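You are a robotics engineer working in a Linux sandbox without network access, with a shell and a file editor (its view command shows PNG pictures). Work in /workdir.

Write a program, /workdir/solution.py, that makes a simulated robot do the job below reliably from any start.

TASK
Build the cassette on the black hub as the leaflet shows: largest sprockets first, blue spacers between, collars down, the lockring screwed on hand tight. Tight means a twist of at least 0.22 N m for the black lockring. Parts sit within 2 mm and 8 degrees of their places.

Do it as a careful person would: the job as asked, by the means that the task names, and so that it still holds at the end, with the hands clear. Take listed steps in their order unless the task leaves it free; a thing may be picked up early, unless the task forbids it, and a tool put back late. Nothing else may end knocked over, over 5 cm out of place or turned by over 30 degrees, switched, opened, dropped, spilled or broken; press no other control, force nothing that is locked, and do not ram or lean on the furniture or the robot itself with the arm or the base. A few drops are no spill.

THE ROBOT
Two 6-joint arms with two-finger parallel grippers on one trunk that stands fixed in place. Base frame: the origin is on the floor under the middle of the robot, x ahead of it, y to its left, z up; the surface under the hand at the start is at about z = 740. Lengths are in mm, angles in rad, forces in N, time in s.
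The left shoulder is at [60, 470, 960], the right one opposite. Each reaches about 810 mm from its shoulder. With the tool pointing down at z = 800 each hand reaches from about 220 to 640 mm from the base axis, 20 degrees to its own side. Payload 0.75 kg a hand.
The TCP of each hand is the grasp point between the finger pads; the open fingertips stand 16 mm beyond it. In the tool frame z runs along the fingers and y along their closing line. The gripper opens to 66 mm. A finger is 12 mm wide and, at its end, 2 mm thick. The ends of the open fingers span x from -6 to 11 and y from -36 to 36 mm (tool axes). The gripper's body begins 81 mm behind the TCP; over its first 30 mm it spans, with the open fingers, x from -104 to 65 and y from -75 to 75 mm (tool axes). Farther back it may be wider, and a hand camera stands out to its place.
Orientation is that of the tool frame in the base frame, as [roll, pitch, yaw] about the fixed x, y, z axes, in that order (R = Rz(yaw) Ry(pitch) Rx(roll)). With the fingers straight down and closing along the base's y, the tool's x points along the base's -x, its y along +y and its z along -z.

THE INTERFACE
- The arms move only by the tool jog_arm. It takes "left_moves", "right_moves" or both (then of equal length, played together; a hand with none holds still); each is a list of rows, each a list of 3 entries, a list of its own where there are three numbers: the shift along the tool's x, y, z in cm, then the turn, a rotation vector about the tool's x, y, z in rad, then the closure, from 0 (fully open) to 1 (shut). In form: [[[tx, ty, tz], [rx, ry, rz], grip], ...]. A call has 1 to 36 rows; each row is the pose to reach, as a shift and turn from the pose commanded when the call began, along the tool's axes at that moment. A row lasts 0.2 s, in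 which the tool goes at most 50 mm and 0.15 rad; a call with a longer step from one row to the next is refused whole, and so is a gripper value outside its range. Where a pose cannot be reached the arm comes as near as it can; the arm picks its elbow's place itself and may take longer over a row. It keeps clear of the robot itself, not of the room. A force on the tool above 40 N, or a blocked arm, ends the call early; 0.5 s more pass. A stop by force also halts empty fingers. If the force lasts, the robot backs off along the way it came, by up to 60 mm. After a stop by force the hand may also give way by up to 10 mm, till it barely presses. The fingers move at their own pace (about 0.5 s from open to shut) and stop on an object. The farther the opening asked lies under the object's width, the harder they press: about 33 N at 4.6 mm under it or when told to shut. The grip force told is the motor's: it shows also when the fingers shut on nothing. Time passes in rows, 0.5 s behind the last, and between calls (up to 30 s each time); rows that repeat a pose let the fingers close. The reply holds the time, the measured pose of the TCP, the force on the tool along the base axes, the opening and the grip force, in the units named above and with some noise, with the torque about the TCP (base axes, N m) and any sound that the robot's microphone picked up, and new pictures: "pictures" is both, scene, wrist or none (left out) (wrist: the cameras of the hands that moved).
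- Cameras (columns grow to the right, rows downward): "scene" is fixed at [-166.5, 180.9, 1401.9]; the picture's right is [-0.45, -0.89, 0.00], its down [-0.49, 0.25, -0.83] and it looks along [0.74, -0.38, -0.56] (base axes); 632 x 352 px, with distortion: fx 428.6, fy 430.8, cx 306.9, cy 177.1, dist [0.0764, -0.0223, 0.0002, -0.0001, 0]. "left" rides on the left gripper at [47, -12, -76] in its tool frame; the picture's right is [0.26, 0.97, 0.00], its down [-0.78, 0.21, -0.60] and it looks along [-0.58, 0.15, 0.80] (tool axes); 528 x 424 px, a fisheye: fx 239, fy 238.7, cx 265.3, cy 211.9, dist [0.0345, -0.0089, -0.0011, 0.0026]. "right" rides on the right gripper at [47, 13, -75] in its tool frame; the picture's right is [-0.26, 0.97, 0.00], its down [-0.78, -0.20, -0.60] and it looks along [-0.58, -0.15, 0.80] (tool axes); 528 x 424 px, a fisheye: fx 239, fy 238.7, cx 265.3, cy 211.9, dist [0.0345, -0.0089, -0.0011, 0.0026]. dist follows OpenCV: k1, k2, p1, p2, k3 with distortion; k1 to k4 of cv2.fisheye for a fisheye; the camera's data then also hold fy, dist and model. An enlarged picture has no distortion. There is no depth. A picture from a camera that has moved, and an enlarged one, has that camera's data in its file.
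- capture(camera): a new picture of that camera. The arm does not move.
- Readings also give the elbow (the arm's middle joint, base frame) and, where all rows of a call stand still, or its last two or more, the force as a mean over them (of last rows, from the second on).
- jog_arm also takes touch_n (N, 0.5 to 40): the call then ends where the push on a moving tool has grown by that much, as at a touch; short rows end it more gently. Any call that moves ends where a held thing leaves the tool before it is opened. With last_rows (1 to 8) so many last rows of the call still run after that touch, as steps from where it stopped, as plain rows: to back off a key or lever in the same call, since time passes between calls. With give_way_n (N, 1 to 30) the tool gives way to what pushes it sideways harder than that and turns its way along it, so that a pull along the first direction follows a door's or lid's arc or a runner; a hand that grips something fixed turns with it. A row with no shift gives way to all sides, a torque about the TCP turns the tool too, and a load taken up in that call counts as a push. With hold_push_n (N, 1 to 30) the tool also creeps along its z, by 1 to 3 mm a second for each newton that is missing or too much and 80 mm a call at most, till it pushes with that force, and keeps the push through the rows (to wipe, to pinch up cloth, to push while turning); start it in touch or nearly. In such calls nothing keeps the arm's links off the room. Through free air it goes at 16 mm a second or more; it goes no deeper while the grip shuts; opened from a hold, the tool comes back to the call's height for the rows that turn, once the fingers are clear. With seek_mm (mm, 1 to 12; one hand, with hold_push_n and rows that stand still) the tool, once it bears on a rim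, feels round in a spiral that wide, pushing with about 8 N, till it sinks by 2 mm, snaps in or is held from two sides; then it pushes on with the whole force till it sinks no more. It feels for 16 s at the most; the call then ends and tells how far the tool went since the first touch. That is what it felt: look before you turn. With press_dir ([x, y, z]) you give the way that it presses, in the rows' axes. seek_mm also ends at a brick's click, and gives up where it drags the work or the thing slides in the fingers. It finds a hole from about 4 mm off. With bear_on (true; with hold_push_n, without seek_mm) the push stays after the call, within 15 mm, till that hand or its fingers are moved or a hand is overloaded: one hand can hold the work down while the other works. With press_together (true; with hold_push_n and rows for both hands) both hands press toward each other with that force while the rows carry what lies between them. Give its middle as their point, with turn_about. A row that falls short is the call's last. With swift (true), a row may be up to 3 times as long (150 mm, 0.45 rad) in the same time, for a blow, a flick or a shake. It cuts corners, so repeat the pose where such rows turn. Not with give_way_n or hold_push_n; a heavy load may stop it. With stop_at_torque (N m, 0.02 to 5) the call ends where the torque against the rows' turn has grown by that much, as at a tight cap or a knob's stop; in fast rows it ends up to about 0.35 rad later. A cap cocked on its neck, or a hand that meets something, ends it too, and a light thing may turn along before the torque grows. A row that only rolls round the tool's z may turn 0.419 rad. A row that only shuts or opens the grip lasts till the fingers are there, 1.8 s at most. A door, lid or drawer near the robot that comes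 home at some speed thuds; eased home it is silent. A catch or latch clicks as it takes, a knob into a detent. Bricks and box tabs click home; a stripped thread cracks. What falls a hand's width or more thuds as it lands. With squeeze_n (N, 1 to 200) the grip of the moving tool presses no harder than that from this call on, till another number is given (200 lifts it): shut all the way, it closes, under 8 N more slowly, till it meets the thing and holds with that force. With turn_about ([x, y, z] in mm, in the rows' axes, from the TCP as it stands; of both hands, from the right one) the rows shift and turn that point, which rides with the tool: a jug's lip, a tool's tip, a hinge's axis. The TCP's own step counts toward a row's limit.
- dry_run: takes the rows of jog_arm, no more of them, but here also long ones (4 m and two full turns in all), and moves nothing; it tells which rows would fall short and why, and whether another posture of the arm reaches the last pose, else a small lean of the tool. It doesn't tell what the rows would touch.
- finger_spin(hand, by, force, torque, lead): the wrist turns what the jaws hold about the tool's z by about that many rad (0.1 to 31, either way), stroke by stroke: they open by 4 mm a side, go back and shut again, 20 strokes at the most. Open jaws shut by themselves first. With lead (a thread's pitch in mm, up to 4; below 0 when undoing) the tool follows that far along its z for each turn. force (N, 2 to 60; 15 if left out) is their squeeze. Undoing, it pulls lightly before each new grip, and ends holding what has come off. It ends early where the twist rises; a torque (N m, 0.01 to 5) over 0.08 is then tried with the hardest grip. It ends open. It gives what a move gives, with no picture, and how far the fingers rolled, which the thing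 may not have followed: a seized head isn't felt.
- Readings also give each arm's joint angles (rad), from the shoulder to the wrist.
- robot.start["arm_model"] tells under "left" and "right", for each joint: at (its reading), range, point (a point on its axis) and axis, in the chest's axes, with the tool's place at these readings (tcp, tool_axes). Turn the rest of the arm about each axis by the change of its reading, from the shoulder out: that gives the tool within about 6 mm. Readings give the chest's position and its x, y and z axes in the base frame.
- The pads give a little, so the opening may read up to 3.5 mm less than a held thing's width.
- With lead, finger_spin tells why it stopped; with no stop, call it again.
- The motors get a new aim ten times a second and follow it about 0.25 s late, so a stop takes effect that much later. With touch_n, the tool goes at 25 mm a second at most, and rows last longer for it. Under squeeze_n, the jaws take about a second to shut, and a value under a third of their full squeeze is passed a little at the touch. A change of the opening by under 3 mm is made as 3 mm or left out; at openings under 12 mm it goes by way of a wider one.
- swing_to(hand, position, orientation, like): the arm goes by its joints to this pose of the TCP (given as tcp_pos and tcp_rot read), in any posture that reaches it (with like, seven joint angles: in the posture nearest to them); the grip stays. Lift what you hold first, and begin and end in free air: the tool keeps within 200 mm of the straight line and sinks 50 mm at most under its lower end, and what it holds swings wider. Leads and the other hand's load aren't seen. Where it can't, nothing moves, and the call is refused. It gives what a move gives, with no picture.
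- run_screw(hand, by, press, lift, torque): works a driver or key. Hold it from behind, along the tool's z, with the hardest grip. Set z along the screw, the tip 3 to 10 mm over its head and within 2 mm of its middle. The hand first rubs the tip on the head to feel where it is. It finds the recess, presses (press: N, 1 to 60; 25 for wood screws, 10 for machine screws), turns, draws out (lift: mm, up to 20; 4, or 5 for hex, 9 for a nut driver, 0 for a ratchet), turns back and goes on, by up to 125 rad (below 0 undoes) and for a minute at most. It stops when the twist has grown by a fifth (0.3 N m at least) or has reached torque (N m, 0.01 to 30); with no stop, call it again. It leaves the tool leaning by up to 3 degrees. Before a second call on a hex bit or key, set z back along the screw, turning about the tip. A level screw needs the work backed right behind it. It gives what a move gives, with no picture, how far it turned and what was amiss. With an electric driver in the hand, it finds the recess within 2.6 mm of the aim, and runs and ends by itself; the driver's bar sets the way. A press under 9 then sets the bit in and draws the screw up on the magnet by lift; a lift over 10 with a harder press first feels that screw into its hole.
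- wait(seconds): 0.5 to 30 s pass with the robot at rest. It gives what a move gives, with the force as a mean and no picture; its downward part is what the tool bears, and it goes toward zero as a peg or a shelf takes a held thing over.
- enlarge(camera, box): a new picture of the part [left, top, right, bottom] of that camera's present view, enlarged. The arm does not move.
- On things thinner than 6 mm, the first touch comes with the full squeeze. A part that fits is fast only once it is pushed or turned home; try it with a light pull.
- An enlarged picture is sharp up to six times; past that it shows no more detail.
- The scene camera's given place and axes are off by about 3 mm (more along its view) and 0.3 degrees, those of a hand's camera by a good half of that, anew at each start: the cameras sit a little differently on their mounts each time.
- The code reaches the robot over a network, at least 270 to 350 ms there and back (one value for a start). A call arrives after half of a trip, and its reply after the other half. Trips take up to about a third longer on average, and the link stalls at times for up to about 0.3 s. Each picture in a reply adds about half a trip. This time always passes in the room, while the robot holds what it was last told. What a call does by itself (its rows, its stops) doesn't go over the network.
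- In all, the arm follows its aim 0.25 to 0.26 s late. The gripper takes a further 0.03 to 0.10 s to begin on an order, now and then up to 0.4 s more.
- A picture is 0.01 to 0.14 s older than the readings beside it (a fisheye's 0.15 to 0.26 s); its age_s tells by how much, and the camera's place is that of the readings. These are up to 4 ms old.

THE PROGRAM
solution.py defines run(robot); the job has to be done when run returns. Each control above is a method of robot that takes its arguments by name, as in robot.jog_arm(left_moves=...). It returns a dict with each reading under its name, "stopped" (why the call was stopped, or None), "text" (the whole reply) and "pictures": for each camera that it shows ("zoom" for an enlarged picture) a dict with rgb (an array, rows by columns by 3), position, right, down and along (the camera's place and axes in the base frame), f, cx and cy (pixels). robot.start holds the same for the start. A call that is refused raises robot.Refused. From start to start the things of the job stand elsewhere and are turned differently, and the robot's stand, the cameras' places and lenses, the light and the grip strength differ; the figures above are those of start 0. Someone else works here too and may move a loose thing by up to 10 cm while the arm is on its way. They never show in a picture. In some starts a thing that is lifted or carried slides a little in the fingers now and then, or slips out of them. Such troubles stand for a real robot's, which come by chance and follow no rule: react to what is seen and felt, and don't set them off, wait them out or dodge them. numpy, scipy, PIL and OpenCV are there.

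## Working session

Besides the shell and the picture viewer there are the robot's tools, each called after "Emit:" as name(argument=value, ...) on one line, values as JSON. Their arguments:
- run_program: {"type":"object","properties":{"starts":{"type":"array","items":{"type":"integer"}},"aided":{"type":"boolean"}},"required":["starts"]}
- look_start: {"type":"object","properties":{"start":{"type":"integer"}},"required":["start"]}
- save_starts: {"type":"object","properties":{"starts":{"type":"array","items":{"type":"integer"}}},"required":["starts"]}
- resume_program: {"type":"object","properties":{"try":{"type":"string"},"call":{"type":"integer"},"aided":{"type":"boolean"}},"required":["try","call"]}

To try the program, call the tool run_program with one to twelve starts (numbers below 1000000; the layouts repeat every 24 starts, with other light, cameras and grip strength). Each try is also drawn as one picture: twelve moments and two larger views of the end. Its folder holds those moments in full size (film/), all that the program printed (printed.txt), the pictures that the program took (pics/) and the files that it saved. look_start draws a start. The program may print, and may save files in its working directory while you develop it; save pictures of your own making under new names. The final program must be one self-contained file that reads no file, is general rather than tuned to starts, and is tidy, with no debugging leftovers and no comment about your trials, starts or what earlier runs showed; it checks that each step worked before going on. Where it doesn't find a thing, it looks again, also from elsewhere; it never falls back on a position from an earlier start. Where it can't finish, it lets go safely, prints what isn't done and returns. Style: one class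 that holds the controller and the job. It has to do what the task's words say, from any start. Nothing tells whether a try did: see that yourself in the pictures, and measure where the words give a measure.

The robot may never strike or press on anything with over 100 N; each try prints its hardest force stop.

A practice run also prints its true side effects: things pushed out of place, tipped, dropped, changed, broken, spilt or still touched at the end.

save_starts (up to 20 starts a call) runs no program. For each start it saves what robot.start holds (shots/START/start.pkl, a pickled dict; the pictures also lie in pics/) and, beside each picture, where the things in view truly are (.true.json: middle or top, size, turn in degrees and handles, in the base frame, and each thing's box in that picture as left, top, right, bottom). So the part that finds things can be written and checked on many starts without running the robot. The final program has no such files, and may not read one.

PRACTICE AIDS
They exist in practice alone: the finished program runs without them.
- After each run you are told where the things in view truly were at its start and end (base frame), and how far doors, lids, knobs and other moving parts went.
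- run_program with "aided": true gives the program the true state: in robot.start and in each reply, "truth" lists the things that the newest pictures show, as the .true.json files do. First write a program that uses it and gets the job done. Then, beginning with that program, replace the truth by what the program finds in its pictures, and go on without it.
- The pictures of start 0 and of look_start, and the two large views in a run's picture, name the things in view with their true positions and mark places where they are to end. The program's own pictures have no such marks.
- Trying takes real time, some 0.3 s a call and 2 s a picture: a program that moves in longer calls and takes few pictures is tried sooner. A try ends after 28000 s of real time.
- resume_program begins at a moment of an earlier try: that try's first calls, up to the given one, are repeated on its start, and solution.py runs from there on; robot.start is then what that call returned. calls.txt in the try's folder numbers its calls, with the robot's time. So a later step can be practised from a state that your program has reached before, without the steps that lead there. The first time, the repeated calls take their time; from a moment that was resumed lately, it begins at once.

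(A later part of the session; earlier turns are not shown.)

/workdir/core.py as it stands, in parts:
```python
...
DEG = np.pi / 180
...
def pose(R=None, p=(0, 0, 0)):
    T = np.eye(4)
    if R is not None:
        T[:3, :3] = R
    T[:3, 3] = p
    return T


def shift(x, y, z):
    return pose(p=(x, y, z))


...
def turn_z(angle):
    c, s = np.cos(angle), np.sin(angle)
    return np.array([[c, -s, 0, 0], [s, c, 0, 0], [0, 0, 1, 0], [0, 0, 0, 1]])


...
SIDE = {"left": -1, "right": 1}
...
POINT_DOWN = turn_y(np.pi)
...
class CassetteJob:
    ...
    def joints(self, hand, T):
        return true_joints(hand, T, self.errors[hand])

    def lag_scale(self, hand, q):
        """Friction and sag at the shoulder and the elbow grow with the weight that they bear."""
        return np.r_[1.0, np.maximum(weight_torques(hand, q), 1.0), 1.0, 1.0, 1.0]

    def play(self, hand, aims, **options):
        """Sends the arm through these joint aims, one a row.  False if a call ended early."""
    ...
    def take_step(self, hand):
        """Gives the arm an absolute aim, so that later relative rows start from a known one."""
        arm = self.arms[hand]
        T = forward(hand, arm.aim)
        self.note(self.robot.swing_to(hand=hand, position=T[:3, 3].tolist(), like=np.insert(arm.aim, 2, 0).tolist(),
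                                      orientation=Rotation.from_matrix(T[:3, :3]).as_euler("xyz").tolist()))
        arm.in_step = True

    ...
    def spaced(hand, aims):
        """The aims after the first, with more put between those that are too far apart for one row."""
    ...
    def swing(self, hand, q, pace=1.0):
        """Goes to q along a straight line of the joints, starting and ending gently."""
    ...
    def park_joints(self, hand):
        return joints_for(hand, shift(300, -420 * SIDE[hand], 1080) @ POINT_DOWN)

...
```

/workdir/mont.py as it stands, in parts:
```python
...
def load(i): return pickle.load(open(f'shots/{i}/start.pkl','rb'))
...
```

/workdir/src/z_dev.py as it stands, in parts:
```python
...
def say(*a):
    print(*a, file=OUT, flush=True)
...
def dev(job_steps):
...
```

```bash
cd /workdir && cat src/a_head.py src/b_geom.py src/c_cam.py
```

```text
"""Builds the cassette on the black hub.

The hand cameras first survey the bench, which also calibrates both arms.  Each part is then found, gripped,
measured in the fingers, lined up with the splines of the freehub by sight, slid on and checked.  The lockring
is screwed on last.  Lengths are in mm and angles in rad; poses are 4 x 4 matrices.
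"""
from types import SimpleNamespace as Record

import cv2
import numpy as np
from scipy.ndimage import map_coordinates
from scipy.spatial.transform import Rotation

DEG = np.pi / 180
UP = np.array([0.0, 0.0, 1.0])
TABLE_Z = 740.0


# ---------------------------------------------------------------- poses and least squares

def pose(R=None, p=(0, 0, 0)):
    T = np.eye(4)
    if R is not None:
        T[:3, :3] = R
    T[:3, 3] = p
    return T


def shift(x, y, z):
    return pose(p=(x, y, z))


def turn(vector):
    return pose(cv2.Rodrigues(np.array(vector, float))[0])


def turn_z(angle):
    c, s = np.cos(angle), np.sin(angle)
    return np.array([[c, -s, 0, 0], [s, c, 0, 0], [0, 0, 1, 0], [0, 0, 0, 1]])


def turn_y(angle):
    c, s = np.cos(angle), np.sin(angle)
    return np.array([[c, 0, s, 0], [0, 1, 0, 0], [-s, 0, c, 0], [0, 0, 0, 1]])


def inverse(T):
    return pose(T[:3, :3].T, -T[:3, :3].T @ T[:3, 3])


def carry(T, points):
    return np.asarray(points, float) @ T[:3, :3].T + T[:3, 3]


def rotvec(T):
    return Rotation.from_matrix(T[:3, :3]).as_rotvec()


def nudged(T, x):
    """T shifted by x[:3] and turned by x[3:6] in its own axes."""
    return T @ pose(turn(x[3:6])[:3, :3], x[:3])


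def blend(A, B, share):
    return pose(A[:3, :3] @ turn(share * rotvec(inverse(A) @ B))[:3, :3], A[:3, 3] + share * (B[:3, 3] - A[:3, 3]))


def unit(v):
    v = np.asarray(v, float)
    return v / np.maximum(np.linalg.norm(v, axis=-1, keepdims=True), 1e-9)


def level(angle):
    return np.stack([np.cos(angle), np.sin(angle), np.zeros_like(angle)], -1)


def wrap(angle, period=2 * np.pi):
    return (angle + period / 2) % period - period / 2


def solve(residual, x, spread, scale, rounds=3):
    """Robust Gauss-Newton fit.  x has a prior of zero with the given spread; residuals over scale count less."""
    x = np.array(x, float)
    free = np.flatnonzero(spread)
    steps = np.eye(len(x))[free] * spread
    for _ in range(rounds):
        r = residual(x)
        J = np.array([residual(x + 1e-3 * step) - r for step in steps]).T * 1e3
        dx = np.zeros(len(free))
        for _ in range(3):
            weight = 1 / (scale ** 2 + (r + J @ dx) ** 2)
            H = J.T @ (J * weight[:, None]) + np.eye(len(free))
            dx = -np.linalg.solve(H, J.T @ (weight * r) + x[free] / spread[free])
        x += dx @ steps
    return x


# ---------------------------------------------------------------- arms

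SIDE = {"left": -1, "right": 1}
UPPER_ARM = np.array([59.5, 0.0, 300.0])
FOREARM = 300.0
HAND = 199.7
JOINT_RANGE = np.array([[-3.05, 3.05], [-1.81, 1.22], [0.2, 3.1], [-3.05, 3.05], [-1.83, 2.19], [-3.05, 3.05]])
# Errors of an arm: joint zeros (6), bending under weight (2), base pose (6) and camera mount (6).
ERROR_MEAN = np.r_[np.zeros(6), 0.02 * DEG, 0.12 * DEG, np.zeros(12)]
ERROR_SPREAD = np.r_[np.array([1, 1, 1, 2.5, 2.5, 2.5, 0.03, 0.08]) * DEG, [5] * 3, [0.3 * DEG] * 3,
                     [1.5] * 3, [0.2 * DEG] * 3]


def shoulder(hand):
    return np.array([60.0, -470.0 * SIDE[hand], 960.0])


def links(hand, q):
    """The poses of the elbow, the wrist and the tool."""
    s = SIDE[hand]
    elbow = pose(p=shoulder(hand)) @ turn_z(s * q[0]) @ turn_y(q[1]) @ pose(p=UPPER_ARM)
    wrist = elbow @ turn_y(q[2]) @ shift(0, 0, FOREARM)
    return elbow, wrist, wrist @ turn_z(s * q[3]) @ turn_y(q[4]) @ turn_z(s * q[5]) @ shift(0, 0, HAND)


def forward(hand, q):
    return links(hand, q)[2]


def joints_for(hand, T):
    """The joint angles, elbow up and wrist bent down, that put the tool at T; None if it is too far."""
    s = SIDE[hand]
    w = T[:3, 3] - HAND * T[:3, 2] - shoulder(hand)
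    upper, offset = np.linalg.norm(UPPER_ARM), np.arctan2(UPPER_ARM[0], UPPER_ARM[2])
    cosine = (w @ w - upper ** 2 - FOREARM ** 2) / (2 * upper * FOREARM)
    if abs(cosine) > 1:
        return None
    bend, heading = np.arccos(cosine), np.arctan2(w[1], w[0])
    lean = np.arctan2(np.hypot(w[0], w[1]), w[2]) - np.arctan2(FOREARM * np.sin(bend), upper + FOREARM * cosine)
    M = (turn_z(heading) @ turn_y(lean + bend)).T @ pose(T[:3, :3])
    return np.array([s * heading, lean - offset, bend + offset, s * np.arctan2(M[1, 2], M[0, 2]),
                     np.arccos(np.clip(M[2, 2], -1, 1)), s * np.arctan2(M[2, 1], -M[2, 0])])


def joint_margin(q):
    """How far the arm is from a joint's end, from full stretch and from a straight wrist."""
    if q is None:
        return -1.0
    return min((q - JOINT_RANGE[:, 0]).min(), (JOINT_RANGE[:, 1] - q).min(), q[4] - 0.1)


def weight_torques(hand, q):
    """The torque of the arm's own weight at the shoulder and the elbow (N m)."""
    elbow, wrist, tool = links(hand, q)
    out = level(SIDE[hand] * q[0]) / 1000
    e, w, h = ((p - shoulder(hand)) @ out for p in (elbow[:3, 3], wrist[:3, 3], carry(tool, (0, 0, -110))))
    return 9.81 * np.array([0.4 * e + 0.35 * (e + w) + 0.9 * h, 0.35 * (w - e) + 0.9 * (h - e)])


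def joint_errors(hand, q, errors):
    return errors[:6] + np.r_[0, errors[6:8] * weight_torques(hand, q), 0, 0, 0]


def base_error(hand, errors):
    return nudged(pose(p=shoulder(hand)), errors[8:14]) @ pose(p=-shoulder(hand))


def true_tool(hand, q, errors):
    return base_error(hand, errors) @ forward(hand, q + joint_errors(hand, q, errors))


def true_joints(hand, T, errors):
    """The readings at which the tool is truly at T."""
    q = joints_for(hand, inverse(base_error(hand, errors)) @ T)
    return None if q is None else q - joint_errors(hand, q, errors)


def true_camera(view, errors):
    return true_tool(view.hand, view.q, errors) @ nudged(view.mount, errors[14:20])


def read_joints(hand, reply):
    """The joint readings, refined by the finer reading of the tool's pose."""
    q = np.delete(reply[hand + "_joint angles"], 2)
    goal = pose(Rotation.from_euler("xyz", reply[hand + "_tcp_rot"]).as_matrix(), reply[hand + "_tcp_pos"])

    def residual(x):
        off = inverse(goal) @ forward(hand, q + x)
        return np.r_[off[:3, 3] / 0.15, rotvec(off) / 0.0007] / 10

    return q + solve(residual, np.zeros(6), np.full(6, 0.001), 0.1, rounds=1)


# ---------------------------------------------------------------- pictures

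def picture_pose(picture):
    axes = np.array([picture["right"], picture["down"], picture["along"]], float).T
    return pose(Rotation.from_matrix(axes).as_matrix(), picture["position"])


def make_view(picture, hand, q, balance=None):
    """A hand camera's picture with its lens data, and its colours in units of the bench's grey."""
    rgb = cv2.GaussianBlur(np.asarray(picture["rgb"], np.float32), (0, 0), 0.7 if "dist" in picture else 1.0)
    if balance is None:
        top = rgb.max(2)
        plain = (rgb.sum(2) > 150) & (top - rgb.min(2) < 0.3 * top) & (top < 245)
        balance = np.median(rgb[plain], 0) if plain.sum() > 500 else np.full(3, 128, np.float32)
    T = picture_pose(picture)
    return Record(hand=hand, q=q, mount=inverse(forward(hand, q)) @ T, T=T, rgb=rgb / balance, balance=balance,
                  focal=np.array([picture["f"], picture.get("fy", picture["f"])]),
                  centre=np.array([picture["cx"], picture["cy"]]), fisheye=picture.get("dist"))


def fisheye_radius(angle, k):
    a2 = angle ** 2
    return angle * (1 + a2 * (k[0] + a2 * (k[1] + a2 * (k[2] + a2 * k[3]))))


def project(view, points, T=None):
    T = view.T if T is None else T
    c = (np.asarray(points, float) - T[:3, 3]) @ T[:3, :3]
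    if view.fisheye is None:
        scale = 1 / np.maximum(c[..., 2], 1e-3)
    else:
        r = np.maximum(np.hypot(c[..., 0], c[..., 1]), 1e-9)
        scale = fisheye_radius(np.minimum(np.arctan2(r, c[..., 2]), 1.5), view.fisheye) / r
    return c[..., :2] * scale[..., None] * view.focal + view.centre


def sample(image, pixels, fill=0.0):
    where = [pixels[..., 1], pixels[..., 0]]
    if image.ndim == 2:
        return map_coordinates(image, where, order=1, cval=fill)
    return np.stack([map_coordinates(image[..., c], where, order=1, cval=fill) for c in range(image.shape[2])], -1)


def plane_image(view, T, half, step):
    """The picture as it would be painted on the x-y plane of T, for +-half mm about its origin."""
    ticks = np.arange(-round(half / step), round(half / step) + 1) * step
    x, y = np.meshgrid(ticks, ticks)
    pixels = project(view, carry(T, np.stack([x, y, np.zeros_like(x)], -1))).astype(np.float32)
    return cv2.remap(view.rgb, pixels[..., 0], pixels[..., 1], cv2.INTER_LINEAR)


def tint(rgb, colour):
    """About 1 where the colour is seen and about 0 on anything grey, whatever the brightness."""
    r, g, b = np.moveaxis(rgb, -1, 0)
    total = r + g + b + 0.12
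    if colour == "wood":
        return np.minimum(r - b, 4 * (g - b)) / total / 0.25
    if colour == "blue":
        return (b - r) / total / 0.2
    return (r - 2 * g + b) / total / 0.5


def edge_normals(view, points, tangents):
    """Pixels of edge points, and the unit normals there: to the right of the tangent, seen from the camera."""
    pixels = project(view, points)
    along = unit(project(view, points + 0.2 * tangents) - pixels)
    return pixels, np.stack([-along[:, 1], along[:, 0]], -1)


def peaks(strength, offsets, allowed, reach):
    """The best allowed peak in each row, near ones preferred: its offset and its strength."""
    inner = strength[:, 1:-1]
    is_peak = (inner >= strength[:, :-2]) & (inner >= strength[:, 2:]) & allowed[:, 1:-1]
    k = 1 + np.argmax(np.where(is_peak, inner * (1 - 0.4 * (offsets[1:-1] / reach) ** 2), 0), 1)
    rows = np.arange(len(k))
    before, at, after = strength[rows, k - 1], strength[rows, k], strength[rows, k + 1]
    fine = 0.5 * (before - after) / np.minimum(before - 2 * at + after, -1e-6)
    return offsets[k] + (offsets[1] - offsets[0]) * np.clip(fine, -1, 1), at * is_peak[rows, k - 1]


def colour_edges(view, points, tangents, colour, reach):
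    """Where a coloured thing ends against the bright bench, within reach pixels of these outline points."""
    pixels, normals = edge_normals(view, points, tangents)
    offsets = np.arange(-reach - 4, reach + 4.01, 0.5)
    rgb = sample(view.rgb, pixels[:, None] + normals[:, None] * offsets[:, None])
    cue = tint(rgb, colour)
    allowed = (cue[:, 2:-14] > 0.45) & (np.abs(cue[:, 14:-2]) < 0.4) & (rgb[:, 16:].mean(-1) > 0.3)
    offset, strength = peaks(cue[:, 6:-10] - cue[:, 10:-6], offsets[8:-8], allowed, reach)
    return Record(pixels=pixels + normals * offset[:, None], normals=normals, seen=strength > 0.25)


def edge_misses(view, points, edges, T=None):
    return ((project(view, points, T) - edges.pixels) * edges.normals).sum(1)[edges.seen]
```

```bash
cd /workdir && cat src/d_bench.py src/m_job.py src/z_dev.py build.py m.py
```

```text
# ---------------------------------------------------------------- the boards and the hub's foot on the bench

SLABS = {"board": Record(length=236.6, width=144.2, height=4.5, colour="wood"),
         "holder": Record(length=210.7, width=100.5, height=3.6, colour="wood"),
         "foot": Record(length=118.3, width=88.0, height=3.5, colour="blue")}


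def slab_pose(place):
    return shift(place[0], place[1], TABLE_Z) @ turn_z(place[2])


def slab_outline(slab, eye):
    """Points and tangents of a slab's outline as seen from eye, in the slab's own frame."""
    points, tangents = [], []
    for k in range(4):
        out, along = level(k * np.pi / 2), level((k + 1) * np.pi / 2)
        depth, span = (slab.length, slab.width) if k % 2 == 0 else (slab.width, slab.length)
        t = np.linspace(-0.46, 0.46, 20)[:, None] * span
        points.append(out * depth / 2 + along * t + UP * slab.height * (eye @ out < depth / 2))
        tangents.append(np.tile(along, (len(t), 1)))
    return np.vstack(points), np.vstack(tangents)


def slab_edges(view, name, place, reach):
    T = slab_pose(place)
    points, tangents = slab_outline(SLABS[name], carry(inverse(T), view.T[:3, 3]))
    edges = colour_edges(view, carry(T, points), tangents @ T[:3, :3].T, SLABS[name].colour, reach)
    edges.points = points
    return edges


def rectangle_match(evidence, slab, step):
    """For each pixel of a map, the best score and heading of the slab lying there with a free rim around it."""
    ticks = np.arange(-round(0.7 * slab.length / step), round(0.7 * slab.length / step) + 1) * step
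    x, y = np.meshgrid(ticks, ticks)
    best, heading = np.full(evidence.shape, -9, np.float32), np.zeros(evidence.shape)
    for angle in np.arange(-180, 0, 4) * DEG:
        u, v = x * np.cos(angle) + y * np.sin(angle), y * np.cos(angle) - x * np.sin(angle)
        outside = np.maximum(np.abs(u) - slab.length / 2, np.abs(v) - slab.width / 2)
        inner, rim = outside < -3, (outside > 3) & (outside < 18)
        kernel = inner / inner.sum() - 0.5 * rim / rim.sum()
        score = cv2.filter2D(evidence, -1, kernel.astype(np.float32), borderType=cv2.BORDER_CONSTANT)
        heading[score > best] = angle
        best = np.maximum(best, score)
    return best, heading


def find_slabs(views):
    """Rough places (x, y, heading) of the slabs that these views show, by name."""
    half, step = 500, 4.0
    centre = shift(450, -100, TABLE_Z + 4)
    maps = [plane_image(view, centre, half, step) for view in views]
    grey = [(m.mean(-1) > 0.45) & (np.abs(tint(m, "wood")) < 0.3) for m in maps]
    evidence = {colour: np.clip(sum((tint(m, colour) > 0.45) * (m.mean(-1) > 0.08) - 0.7 * g
                                    for m, g in zip(maps, grey)), -0.7, 1).astype(np.float32)
                for colour in ("wood", "blue")}
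    ticks = np.arange(len(maps[0])) * step - half
    x, y = np.meshgrid(ticks + centre[0, 3], ticks + centre[1, 3])
    found = {}
    for name, slab in SLABS.items():
        score, heading = rectangle_match(evidence[slab.colour], slab, step)
        for other in found.values():
            distance = np.hypot(x - other[0], y - other[1])
            score[(distance < 150) if slab.colour == "wood" else (distance > 400)] = -9
        k = np.unravel_index(np.argmax(score), score.shape)
        if score[k] > 0.45:
            found[name] = np.array([x[k], y[k], heading[k]])
    return found


def align_view(view, places):
    """Turns a view whose direction is some degrees off till the slabs cover their colours."""
    grid = np.array([(u, v, 0) for u in np.linspace(-0.46, 0.46, 12) for v in np.linspace(-0.45, 0.45, 7)])
    grey = (view.rgb.mean(-1) > 0.45) & (np.abs(tint(view.rgb, "wood")) < 0.3)
    layers = [(cv2.GaussianBlur((tint(view.rgb, SLABS[name].colour) > 0.45) - grey.astype(np.float32), (0, 0), 2),
               carry(slab_pose(place), grid * (SLABS[name].length, SLABS[name].width, 0)))
              for name, place in places.items()]
    tries = [view.T @ turn(np.array([a, b, c]) * DEG)
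             for a in np.arange(-9, 9.1, 1.5) for b in np.arange(-9, 9.1, 1.5) for c in np.arange(-6, 6.1, 2)]
    view.T = max(tries, key=lambda T: sum(sample(image, project(view, points, T)).sum() for image, points in layers))


def adjust_bench(views, places, errors, reaches):
    """Fits the arms' errors and the slabs' places to the outlines in all views; returns the outline points seen."""
    names, hands = list(places), sorted({view.hand for view in views})
    size = len(ERROR_MEAN)
    start = np.array([places[name] for name in names])
    spread = np.r_[np.tile(ERROR_SPREAD, len(hands)), np.tile([60, 60, 0.3], len(names))]
    x = np.r_[np.concatenate([errors[hand] - ERROR_MEAN for hand in hands]), np.zeros(start.size)]

    def unpack(x):
        return ({hand: ERROR_MEAN + x[k * size:(k + 1) * size] for k, hand in enumerate(hands)},
                dict(zip(names, start + x[len(hands) * size:].reshape(-1, 3))))

    def residual(x):
        arm_errors, slab_places = unpack(x)
        misses = []
        for view, found in zip(views, measured):
            T = true_camera(view, arm_errors[view.hand])
            misses += [edge_misses(view, carry(slab_pose(slab_places[name]), edges.points), edges, T)
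                       for name, edges in found.items()]
        return np.concatenate(misses)

    for reach in reaches:
        measured = [{name: slab_edges(view, name, places[name], reach) for name in names} for view in views]
        x = solve(residual, x, spread, 0.4 + reach / 5, rounds=1)
        for known, fitted in zip((errors, places), unpack(x)):
            known.update(fitted)
        for view in views:
            view.T = true_camera(view, errors[view.hand])
    return [{name: int((np.abs(edge_misses(view, carry(slab_pose(places[name]), edges.points), edges)) < 1).sum())
             for name, edges in found.items()} for view, found in zip(views, measured)]


# ---------------------------------------------------------------- the robot and the job

POINT_DOWN = turn_y(np.pi)
OPEN_WIDTH = 66.0


class CassetteJob:
    """Holds the robot, what is known about the bench and the arms, and the steps of the job."""

    def __init__(self, robot):
        self.robot = robot
        self.reply = robot.start
        self.errors = {hand: ERROR_MEAN.copy() for hand in SIDE}
        self.places = {}
        self.arms = {}
        for hand in SIDE:
            q = read_joints(hand, robot.start)
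            self.arms[hand] = Record(q=q, aim=q.copy(), closure=0.0, in_step=False,
                                     rising=np.array([-0.15, 0.02, 0.0, -0.15, -0.15, -0.2]) * DEG,
                                     falling=np.array([0.15, 0.3, 0.18, 0.2, 0.25, 0.2]) * DEG,
                                     mount=inverse(forward(hand, q)) @ picture_pose(robot.start["pictures"][hand]))

    # ------------------------------------------------------------ moving

    def note(self, reply):
        self.reply = reply
        for hand, arm in self.arms.items():
            arm.q = read_joints(hand, reply)
        return reply

    def tool(self, hand):
        return true_tool(hand, self.arms[hand].q, self.errors[hand])

    def joints(self, hand, T):
        return true_joints(hand, T, self.errors[hand])

    def lag_scale(self, hand, q):
        """Friction and sag at the shoulder and the elbow grow with the weight that they bear."""
        return np.r_[1.0, np.maximum(weight_torques(hand, q), 1.0), 1.0, 1.0, 1.0]

    def play(self, hand, aims, **options):
        """Sends the arm through these joint aims, one a row.  False if a call ended early."""
        arm = self.arms[hand]
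        for k in range(0, len(aims), 18):
            part, origin = aims[k:k + 18], inverse(forward(hand, arm.aim))
            steps = [origin @ forward(hand, aim) for aim in part]
            rows = [[(step[:3, 3] / 10).tolist(), rotvec(step).tolist(), arm.closure] for step in steps]
            reply = self.note(self.robot.jog_arm(**{hand + "_moves": rows}, **options))
            arm.aim = part[-1]
            if reply["stopped"] or any("out of reach" in key for key in reply):
                arm.aim = arm.q - (arm.rising + arm.falling) / 2 * self.lag_scale(hand, arm.q)
                arm.in_step = False
                return False
        return True

    def take_step(self, hand):
        """Gives the arm an absolute aim, so that later relative rows start from a known one."""
        arm = self.arms[hand]
        T = forward(hand, arm.aim)
        self.note(self.robot.swing_to(hand=hand, position=T[:3, 3].tolist(), like=np.insert(arm.aim, 2, 0).tolist(),
                                      orientation=Rotation.from_matrix(T[:3, :3]).as_euler("xyz").tolist()))
        arm.in_step = True

    def follow(self, hand, path, learn=True, rest=True):
        """Makes the joints themselves run through path: each aim leads its joint by the lag that friction causes."""
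        arm = self.arms[hand]
        start, aims, before = arm.q.copy(), [], arm.q
        lag = arm.q - arm.aim
        for q in path:
            scale, way = self.lag_scale(hand, q), np.sign(q - before) * (np.abs(q - before) > 1e-5)
            lag = np.where(way > 0, arm.rising * scale, np.where(way < 0, arm.falling * scale, lag))
            if not aims:
                aims.append(before - lag)
            aims.append(q - lag)
            before = q
        aims = self.spaced(hand, [arm.aim] + aims)
        if not self.play(hand, aims):
            return False
        if learn:
            self.learn_lags(hand, start, way)
        if rest:
            return self.play(hand, [arm.q - (arm.rising + arm.falling) / 2 * scale])
        return True

    def learn_lags(self, hand, start, way):
        arm = self.arms[hand]
        lag = (arm.q - arm.aim) / self.lag_scale(hand, arm.q)
        moved = (arm.q - start) * way > 0.08 * DEG
        arm.rising += np.where(way > 0, np.where(moved | (lag < arm.rising), 0.5, 0), 0) * (lag - arm.rising)
        arm.falling += np.where(way < 0, np.where(moved | (lag > arm.falling), 0.5, 0), 0) * (lag - arm.falling)

    @staticmethod
    def spaced(hand, aims):
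        """The aims after the first, with more put between those that are too far apart for one row."""
        out = []
        for a, b in zip(aims, aims[1:]):
            step = inverse(forward(hand, a)) @ forward(hand, b)
            count = int(max(np.linalg.norm(step[:3, 3]) / 42, np.linalg.norm(rotvec(step)) / 0.135)) + 1
            out += [a + (b - a) * (k + 1) / count for k in range(count)]
        return out

    def swing(self, hand, q, pace=1.0):
        """Goes to q along a straight line of the joints, starting and ending gently."""
        start = self.arms[hand].q
        poses = [forward(hand, start + (q - start) * share) for share in np.linspace(0, 1, 9)]
        steps = [inverse(a) @ b for a, b in zip(poses, poses[1:])]
        longest = max(max(np.linalg.norm(s[:3, 3]) / 36, np.linalg.norm(rotvec(s)) / 0.125) for s in steps)
        count = int(max(8 * longest, np.abs(q - start).max() / 0.14) / pace) + 1
        shares = np.cumsum(np.r_[0.3, 0.7, np.ones(count - 1), 0.6, 0.25, 0.08])
        return self.follow(hand, [start + (q - start) * share / shares[-1] for share in shares])

    def glide(self, hand, goal, step=5.0, **options):
        """Takes the tool straight to goal, by so many mm a row."""
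        start = self.tool(hand)
        off = inverse(start) @ goal
        count = int(max(np.linalg.norm(off[:3, 3]), 200 * np.linalg.norm(rotvec(off))) / step) + 1
        path = [self.joints(hand, blend(start, goal, (k + 1) / count)) for k in range(count)]
        return self.follow(hand, path, **options)

    def grip(self, hand, width, **options):
        arm = self.arms[hand]
        arm.closure = float(np.clip(1 - width / OPEN_WIDTH, 0, 1))
        self.play(hand, [arm.aim] * 3, **options)
        return self.reply[hand + "_opening"]

    def park_joints(self, hand):
        return joints_for(hand, shift(300, -420 * SIDE[hand], 1080) @ POINT_DOWN)

    # ------------------------------------------------------------ looking

    def camera(self, hand):
        arm = self.arms[hand]
        return self.tool(hand) @ nudged(arm.mount, self.errors[hand][14:20])

    def look(self, hand):
        arm = self.arms[hand]
        view = make_view(self.robot.capture(camera=hand)["pictures"][hand], hand, arm.q)
        arm.balance, arm.lens = view.balance, view
        view.T = true_camera(view, self.errors[hand])
        return view

    def zoom(self, hand, point, radius):
        """An enlarged picture of the ball of this radius about point."""
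        arm = self.arms[hand]
        T = self.camera(hand)
        sight = unit(point - T[:3, 3])
        across = unit(np.cross(sight, T[:3, 1]))
        angles = np.arange(8)[:, None] * np.pi / 4
        pixels = project(arm.lens, point + radius * (np.cos(angles) * across + np.sin(angles) * np.cross(sight, across)), T)
        size = np.array(arm.lens.rgb.shape[1::-1])
        box = np.r_[np.clip(pixels.min(0), 0, size - 40), np.clip(pixels.max(0), 40, size)]
        picture = self.robot.enlarge(camera=hand, box=[int(round(v)) for v in box])["pictures"]["zoom"]
        view = make_view(picture, hand, arm.q, arm.balance)
        view.T = true_camera(view, self.errors[hand])
        return view

    def look_joints(self, hand, point, sight, distance, roll=0.0, above=0.0):
        """Joints that put the camera so far from point, looking along sight with point above the picture's middle."""
        sight = unit(sight)
        across = unit(np.cross(sight, (0.3, 0.2, 0.1)))
        eye = pose(np.c_[across, np.cross(sight, across), sight], point - distance * sight)
        to_tool = turn((-above, 0, 0)) @ inverse(self.arms[hand].mount)
        options = [self.joints(hand, eye @ turn_z(angle) @ to_tool) for angle in np.arange(0, 360, 6) * DEG]
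        options = [q for q in options if joint_margin(q) > 0.12 and abs(q[3]) < 2]
        return min(options, key=lambda q: abs(q[5] - roll) + 0.4 * abs(q[3]), default=None)

    def survey(self):
        """Finds the board, the holder and the hub's foot, and calibrates each arm on them."""
        views = []
        for hand in ("left", "right"):
            self.take_step(hand)
        self.swing("left", self.park_joints("left"))
        self.swing("right", self.joints("right", shift(350, -140, 1080) @ POINT_DOWN))
        views.append(self.look("right"))
        self.places = find_slabs(views)
        adjust_bench(views, self.places, self.errors, (12, 8, 5, 3))
        foot = slab_pose(self.places["foot"])[:3, 3]
        for hand, name in (("right", "board"), ("left", "holder")):
            point = (foot + slab_pose(self.places[name])[:3, 3]) / 2
            out = unit((point - shoulder(hand)) * (1, 1, 0))
            side = np.cross(UP, out) * SIDE[hand]
            for lean, sideways, distance, roll in ((0.3, 0, 340, 0), (0.5, 0.5, 340, 1.3), (1.1, 0, 340, 0.2),
                                                   (0.5, -0.5, 340, -1.3), (0.15, 0, 300, -2.2)):
                q = self.look_joints(hand, point, lean * out + sideways * side - UP, distance, roll, 18 * DEG)
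                if q is None:
                    continue
                self.swing(hand, q)
                views.append(self.look(hand))
                align_view(views[-1], self.places)
                self.seen = adjust_bench(views, self.places, self.errors, (8, 4, 2.5))
            self.swing(hand, self.park_joints(hand))


import pickle, traceback
np.set_printoptions(linewidth=200, suppress=True, precision=2)
LOG = []
OUT = open('dev.txt', 'w')
def say(*a):
    print(*a, file=OUT, flush=True)
class Spy:
    def __init__(self, robot):
        self._r = robot; self.start = robot.start; self.Refused = robot.Refused; self.n = 0
    def __getattr__(self, name):
        def call(**k):
            r = getattr(self._r, name)(**k); self.n += 1
            LOG.append((name, k, {a: b for a, b in r.items() if a not in ('text', 'pictures')}))
            if r.get('stopped') or any('reach' in a for a in r): say('call', self.n, name, 'STOP', r.get('stopped'), [(a, r[a]) for a in r if 'reach' in a])
            return r
        return call
VIEWS = []
def dev(job_steps):
    def run(robot):
        job = CassetteJob(Spy(robot))
        for name in ('look', 'zoom'):
            def wrapped(*a, _f=getattr(job, name), **k):
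                v = _f(*a, **k); d = dict(vars(v)); d['rgb'] = np.clip(v.rgb * v.balance + 0.5, 0, 255).astype('u1'); d['call'] = job.robot.n
                d['tools'] = {h: job.tool(h) for h in SIDE}; d['open'] = {h: job.reply[h + '_opening'] for h in SIDE}
                VIEWS.append(d); return v
            setattr(job, name, wrapped)
        try:
            job_steps(job)
        except Exception:
            print(traceback.format_exc()[-1500:])
        pickle.dump(dict(log=LOG, views=VIEWS, errors=job.errors, places=job.places), open('log.pkl', 'wb'))
    return run
import glob,sys
parts=sorted(glob.glob('/workdir/src/[a-y]_*.py'))
core=''.join(open(p).read() for p in parts)
open('/workdir/core.py','w').write(core)
if len(sys.argv)>1:
    open('/workdir/solution.py','w').write(core+''.join(open(p).read() for p in sys.argv[1:] if p!='final'))
import sys, cv2, numpy as np
def mont(fs,out,cols=2,rot=False,scale=1.0,gamma=1.0):
    ims=[cv2.imread(f) if isinstance(f,str) else f for f in fs]
    if rot: ims=[i[::-1,::-1] for i in ims]
    if scale!=1: ims=[cv2.resize(i,None,fx=scale,fy=scale,interpolation=cv2.INTER_AREA if scale<1 else cv2.INTER_CUBIC) for i in ims]
    H=max(i.shape[0] for i in ims); W=max(i.shape[1] for i in ims)
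    rows=(len(ims)+cols-1)//cols
    M=np.zeros((rows*H,cols*W,3),np.uint8)
    for k,i in enumerate(ims): M[k//cols*H:k//cols*H+i.shape[0],k%cols*W:k%cols*W+i.shape[1]]=i
    if gamma!=1: M=(255*(M/255.)**gamma).astype(np.uint8)
    cv2.imwrite(out,M)
if __name__=='__main__':
    import argparse
    a=argparse.ArgumentParser(); a.add_argument('f',nargs='+'); a.add_argument('-o',default='v/m.png'); a.add_argument('-c',type=int,default=2); a.add_argument('-r',action='store_true'); a.add_argument('-s',type=float,default=1); a.add_argument('-g',type=float,default=1)
    a=a.parse_args(); mont(a.f,a.o,a.c,a.r,a.s,a.g)
```

```bash
cd /workdir && P=runs/010_start0/pics && ls $P | grep png | tail -12 && python3 m.py $P/073_zoom.png $P/082_zoom.png $P/091_zoom.png $P/081_zoom.png $P/099_zoom.png $P/100_zoom.png -o v/m.png -c 3 -s 0.8 && python3 -c "
import cv2;print(cv2.imread('$P/073_zoom.png').shape)"
```

```text
112_zoom.png
115_left.png
116_zoom.png
117_zoom.png
122_left.png
123_zoom.png
124_zoom.png
127_left.png
128_zoom.png
129_zoom.png
137_right.png
138_zoom.png
(528, 528, 3)
```

View /workdir/v/m.png

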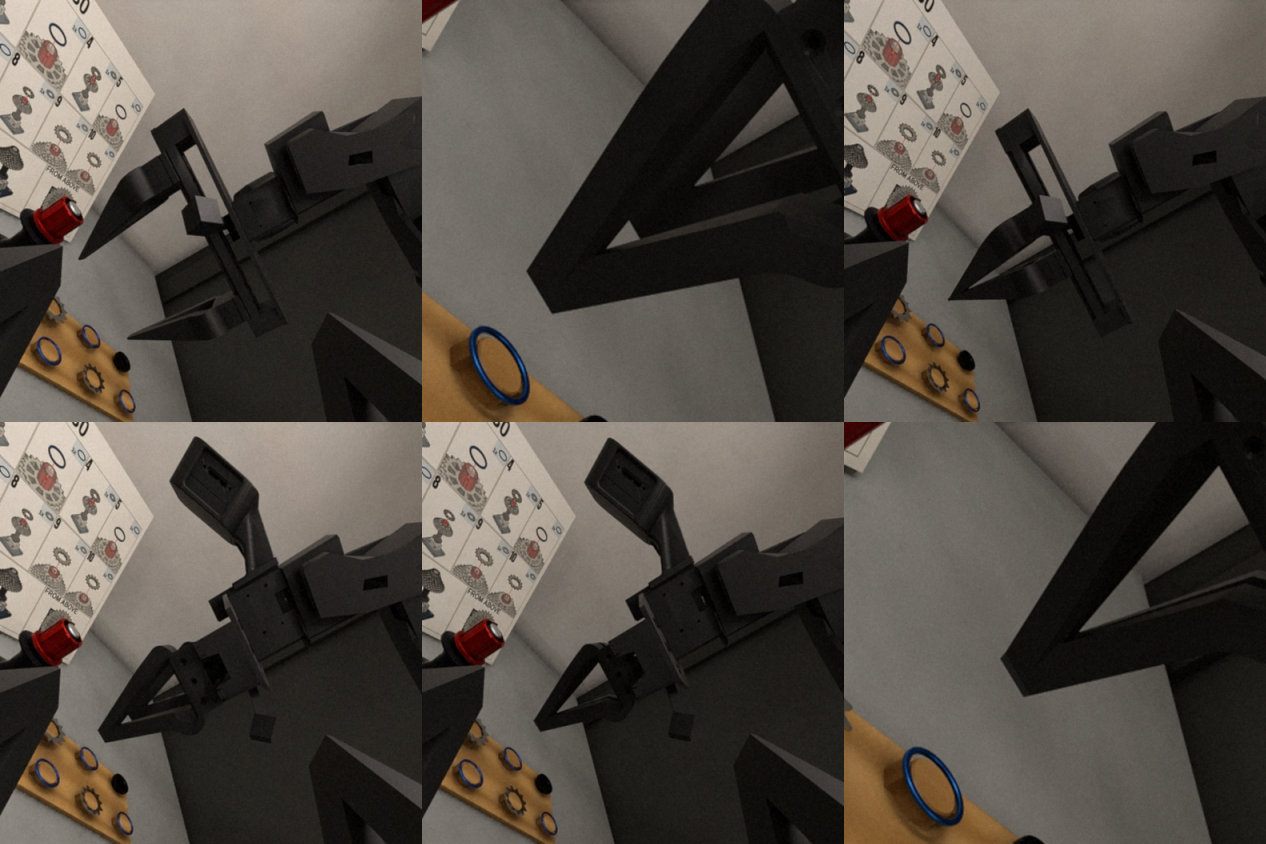

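```bash
cd /workdir && P=runs/010_start0/pics && python3 m.py $P/111_zoom.png $P/112_zoom.png $P/116_zoom.png $P/117_zoom.png $P/123_zoom.png $P/124_zoom.png $P/128_zoom.png $P/129_zoom.png $P/138_zoom.png -o v/m.png -c 3 -s 0.85 -g 0.8
```

```text
(no output)
```

View /workdir/v/m.png

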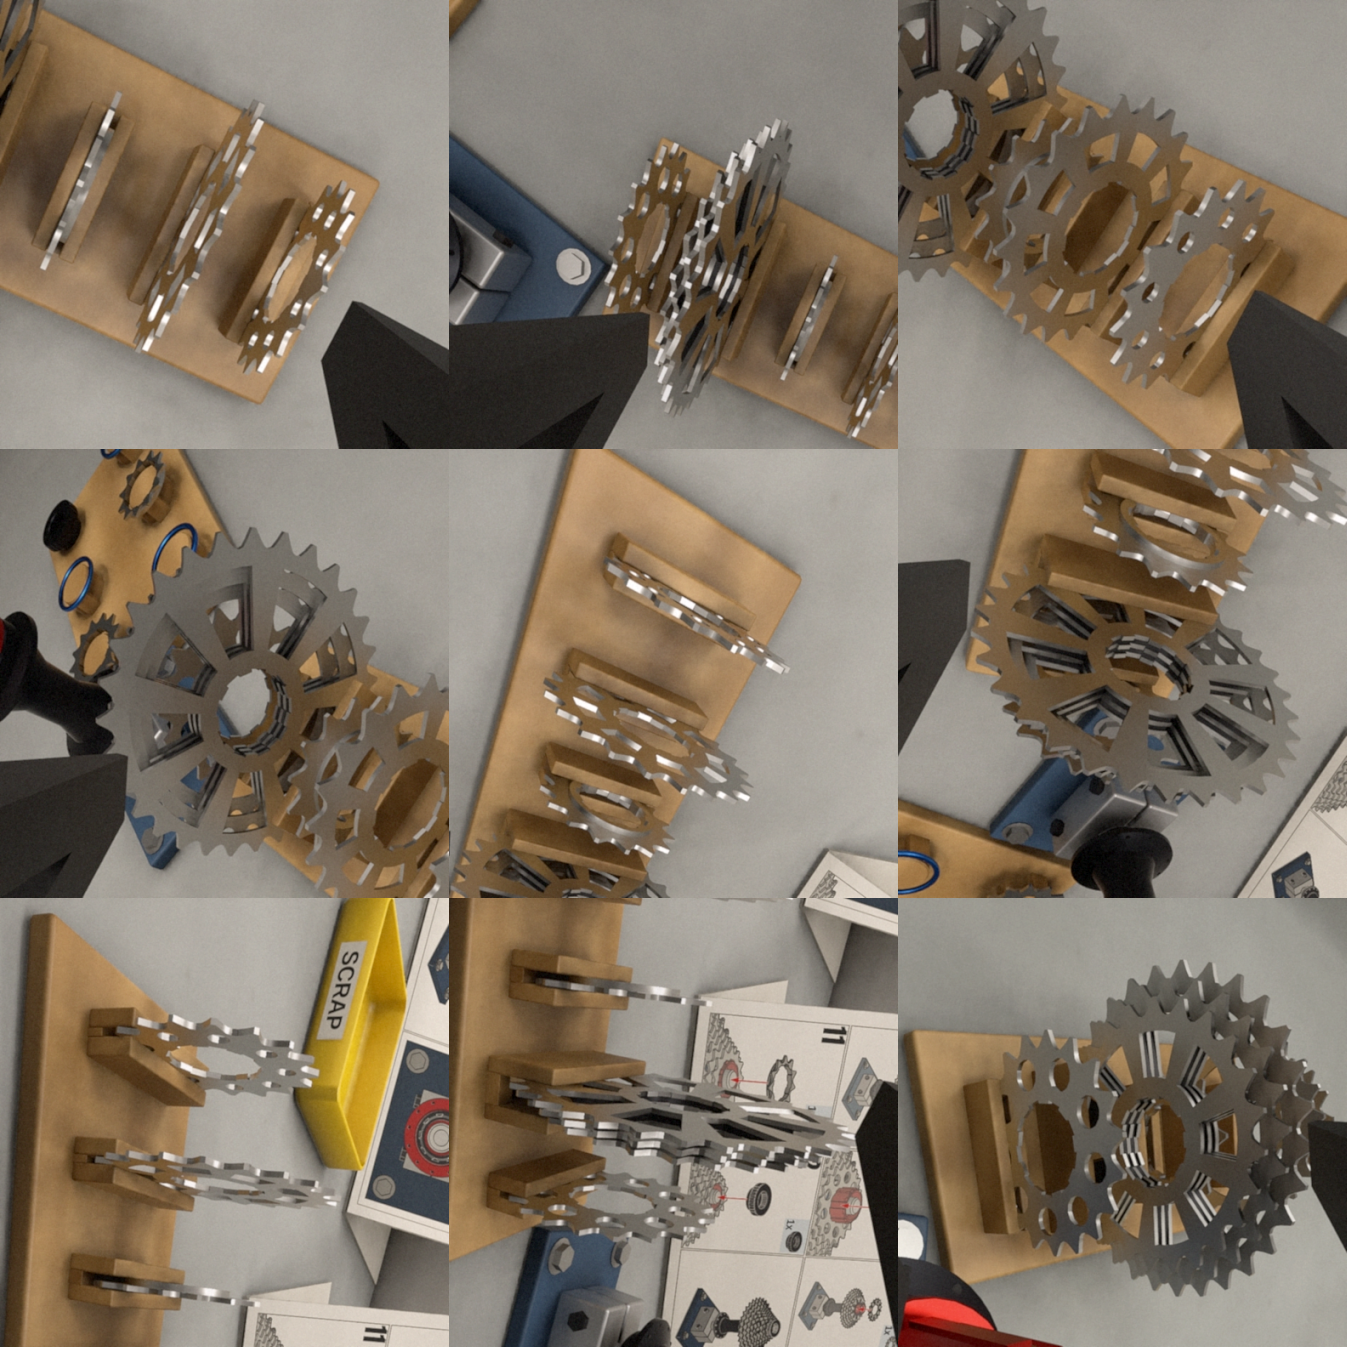

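```bash
cd /workdir && ls runs/007_start0/pics | grep zoom.png; python3 m.py $(ls runs/007_start0/pics/*zoom.png | head -6) -o v/m.png -c 3 -s 0.85 -g 0.8; python3 - <<'E'
import json
t=json.load(open('/workdir/shots/0/pics/'+[f for f in __import__('os').listdir('/workdir/shots/0/pics') if f.endswith('scene.true.json')][0]))
print(json.dumps(t)[:3500])
E
```

```text
004_zoom.png
006_zoom.png
008_zoom.png
011_zoom.png
013_zoom.png
014_zoom.png
017_zoom.png
018_zoom.png
024_zoom.png
029_zoom.png
{"time_s": 0.0, "things": [{"name": "sprocket cluster", "centre": [429.0, 17.0, 812.0], "size": [124.0, 122.0, 10.0], "yaw": 105.0, "tilt": 91, "foot_top_z": [750.0, 874.0], "box": [222, 233, 261, 294]}, {"name": "blue spacer", "centre": [427.0, -197.0, 763.0], "size": [42.0, 41.0, 3.0], "yaw": -98.0, "tilt": 0, "foot_top_z": [762.0, 765.0], "box": [329, 241, 349, 254]}, {"name": "twenty-one-tooth sprocket", "centre": [405.0, 94.0, 794.0], "size": [88.0, 86.0, 2.0], "yaw": 15.0, "tilt": 90, "foot_top_z": [748.0, 840.0], "box": [194, 269, 222, 315]}, {"name": "blue spacer", "centre": [404.0, -365.0, 763.0], "size": [42.0, 41.0, 3.0], "yaw": -98.0, "tilt": 0, "foot_top_z": [762.0, 765.0], "box": [398, 224, 417, 237]}, {"name": "nineteen-tooth sprocket", "centre": [437.0, -21.0, 790.0], "size": [80.0, 78.0, 2.0], "yaw": 15.0, "tilt": 90, "foot_top_z": [748.0, 831.0], "box": [248, 243, 273, 281]}, {"name": "blue spacer", "centre": [499.0, -292.0, 763.0], "size": [42.0, 41.0, 3.0], "yaw": -98.0, "tilt": 0, "foot_top_z": [762.0, 765.0], "box": [349, 210, 367, 222]}, {"name": "seventeen-tooth sprocket", "centre": [396.0, 133.0, 786.0], "size": [72.0, 70.0, 2.0], "yaw": 15.0, "tilt": 90, "foot_top_z": [749.0, 823.0], "box": [177, 288, 200, 326]}, {"name": "fifteen-tooth sprocket", "centre":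 [418.0, 57.0, 782.0], "size": [63.0, 63.0, 4.0], "yaw": -75.0, "tilt": 89, "foot_top_z": [750.0, 813.0], "box": [217, 269, 237, 300]}, {"name": "thirteen-tooth sprocket", "centre": [510.0, -208.0, 764.0], "size": [55.0, 55.0, 4.0], "yaw": -98.0, "tilt": 0, "foot_top_z": [762.0, 766.0], "box": [312, 215, 337, 231]}, {"name": "eleven-tooth sprocket", "centre": [416.0, -281.0, 764.0], "size": [47.0, 47.0, 4.0], "yaw": -98.0, "tilt": 0, "foot_top_z": [762.0, 766.0], "box": [363, 230, 385, 246]}, {"name": "black lockring", "centre": [488.0, -377.0, 757.0], "size": [39.0, 39.0, 14.0], "yaw": -98.0, "tilt": 0, "foot_top_z": [750.0, 764.0], "box": [381, 204, 398, 217]}, {"name": "sprocket holder", "centre": [418.0, 56.0, 759.0], "size": [210.0, 100.0, 38.0], "yaw": -75.0, "tilt": 0, "foot_top_z": [740.0, 778.0], "box": [164, 258, 286, 349]}, {"name": "peg board", "centre": [457.0, -287.0, 752.0], "size": [236.0, 144.0, 24.0], "yaw": -98.0, "tilt": 0, "foot_top_z": [740.0, 764.0], "box": [307, 204, 427, 268]}]}
```

View /workdir/v/m.png

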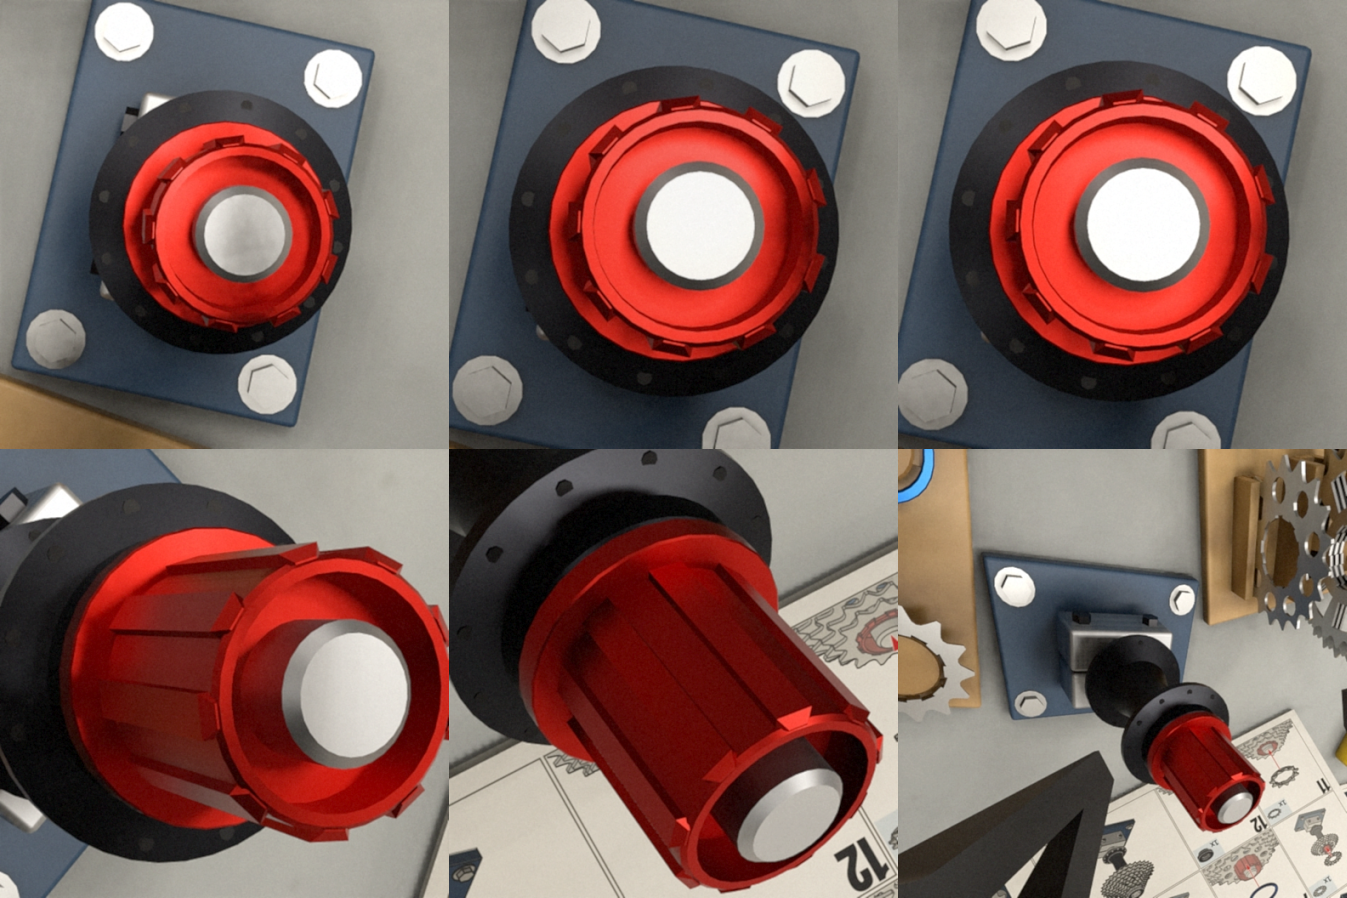

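```bash
cd /workdir && cat > x2.py <<'E'
def steps(j):
    for hand in SIDE: j.take_step(hand)
    res = {}
    for hand, T in (('right', shift(590, -330, 910) @ turn_z(0.3) @ POINT_DOWN), ('left', shift(450, 0, 980) @ turn_z(-0.4) @ pose(np.array([[0, 0, 1], [1, 0, 0], [0, 1, 0.]])))):
        a = j.arms[hand]
        j.swing(hand, j.park_joints(hand)); q0 = j.joints(hand, T); j.swing(hand, q0)
        sc = j.lag_scale(hand, q0); say(hand, 'scale', sc, q0 / DEG)
        rng = np.random.default_rng(0)
        # repeated approach
        for way in (1, -1):
            for rows in (2, 6):
                for k in range(5):
                    aim = q0 + rng.uniform(-0.2, 0.2, 6) * DEG + np.r_[0, -1.5, -0.3, 0, 0, 0] * DEG
                    back = np.r_[1.0, 3.5, 1.5, 1.5, 1.5, 1.5] * DEG * way
                    fwd = np.r_[0.15, 1.2, 0.3, 0.2, 0.2, 0.2] * DEG * way
                    aims = [aim - back] * 2 + [aim + fwd - (back + fwd) * (1 - (i + 1) / rows) for i in range(rows)]
                    j.play(hand, j.spaced(hand, [a.aim] + aims)); l1 = a.q - a.aim; q1 = a.q
                    j.play(hand, [aim]); 
                    say(hand, 'app', way, rows, l1 / DEG, (a.q - q1) / DEG)
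        # pulses
        half = np.r_[0.15, 1.2, 0.3, 0.2, 0.2, 0.2] * DEG
        centre = np.r_[0, 1.5, 0.3, 0, 0, 0] * DEG
        for amp in (0.8, 1.0, 1.2, 1.4, 1.6, 1.8, 2.0, 2.3, 2.6, 3.0, 3.5):
            for way in (1, -1):
                q1 = a.q.copy(); mid = q1 - centre
                A = half * amp * way; A[1] = 1.2 * DEG * way * (0.8 + (amp - 0.8) * 0.35)
                j.play(hand, [mid, mid + A, mid])
                say(hand, 'pulse', amp, way, A / DEG, (a.q - q1) / DEG)
        j.swing(hand, j.park_joints(hand))
run = dev(steps)
E
sed -i 's/precision=2/precision=3/' src/z_dev.py; python3 build.py src/z_dev.py x2.py
```

```text
(no output)
```

Emit:
run_program(starts=[0])

```text
start 0: the program ran to its end; ended at 236 s after 140 calls; force stops 0; side effects: none; picture: runs/011_start0/film.png
truly, at the start (base frame, mm): sprocket cluster middle [429.0, 17.0, 812.0], turned 105.0 degrees; blue spacer middle [427.0, -197.0, 763.0], turned -98.0 degrees; twenty-one-tooth sprocket middle [405.0, 94.0, 794.0], turned 15.0 degrees; blue spacer middle [404.0, -365.0, 763.0], turned -98.0 degrees; nineteen-tooth sprocket middle [437.0, -21.0, 790.0], turned 15.0 degrees; blue spacer middle [499.0, -292.0, 763.0], turned -98.0 degrees; seventeen-tooth sprocket middle [396.0, 133.0, 786.0], turned 15.0 degrees; fifteen-tooth sprocket middle [418.0, 57.0, 782.0], turned -75.0 degrees; thirteen-tooth sprocket middle [510.0, -208.0, 764.0], turned -98.0 degrees; eleven-tooth sprocket middle [416.0, -281.0, 764.0], turned -98.0 degrees; black lockring middle [488.0, -377.0, 757.0], turned -98.0 degrees; sprocket holder middle [418.0, 56.0, 759.0], turned -75.0 degrees; peg board middle [457.0, -287.0, 752.0], turned -98.0 degrees
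truly, at the end (base frame, mm): sprocket cluster middle [429.0, 17.0, 812.0], turned 105.0 degrees; blue spacer middle [427.0, -197.0, 763.0], turned -98.0 degrees; twenty-one-tooth sprocket middle [405.0, 94.0, 794.0], turned 15.0 degrees; blue spacer middle [404.0, -365.0, 763.0], turned -98.0 degrees; nineteen-tooth sprocket middle [437.0, -21.0, 790.0], turned 15.0 degrees; blue spacer middle [499.0, -292.0, 763.0], turned -98.0 degrees; seventeen-tooth sprocket middle [396.0, 133.0, 786.0], turned 15.0 degrees; fifteen-tooth sprocket middle [418.0, 57.0, 782.0], turned -75.0 degrees; thirteen-tooth sprocket middle [510.0, -208.0, 764.0], turned -98.0 degrees; eleven-tooth sprocket middle [416.0, -281.0, 764.0], turned -98.0 degrees; black lockring middle [488.0, -377.0, 757.0], turned -98.0 degrees; peg board middle [457.0, -287.0, 752.0], turned -98.0 degrees; new ratchet ring middle [470.0, 550.0, 744.0], turned -90.0 degrees; black freehub body middle [500.0, 615.0, 760.0], turned -90.0 degrees; ratchet spring middle [540.0, 550.0, 743.0], turned -90.0 degrees
```

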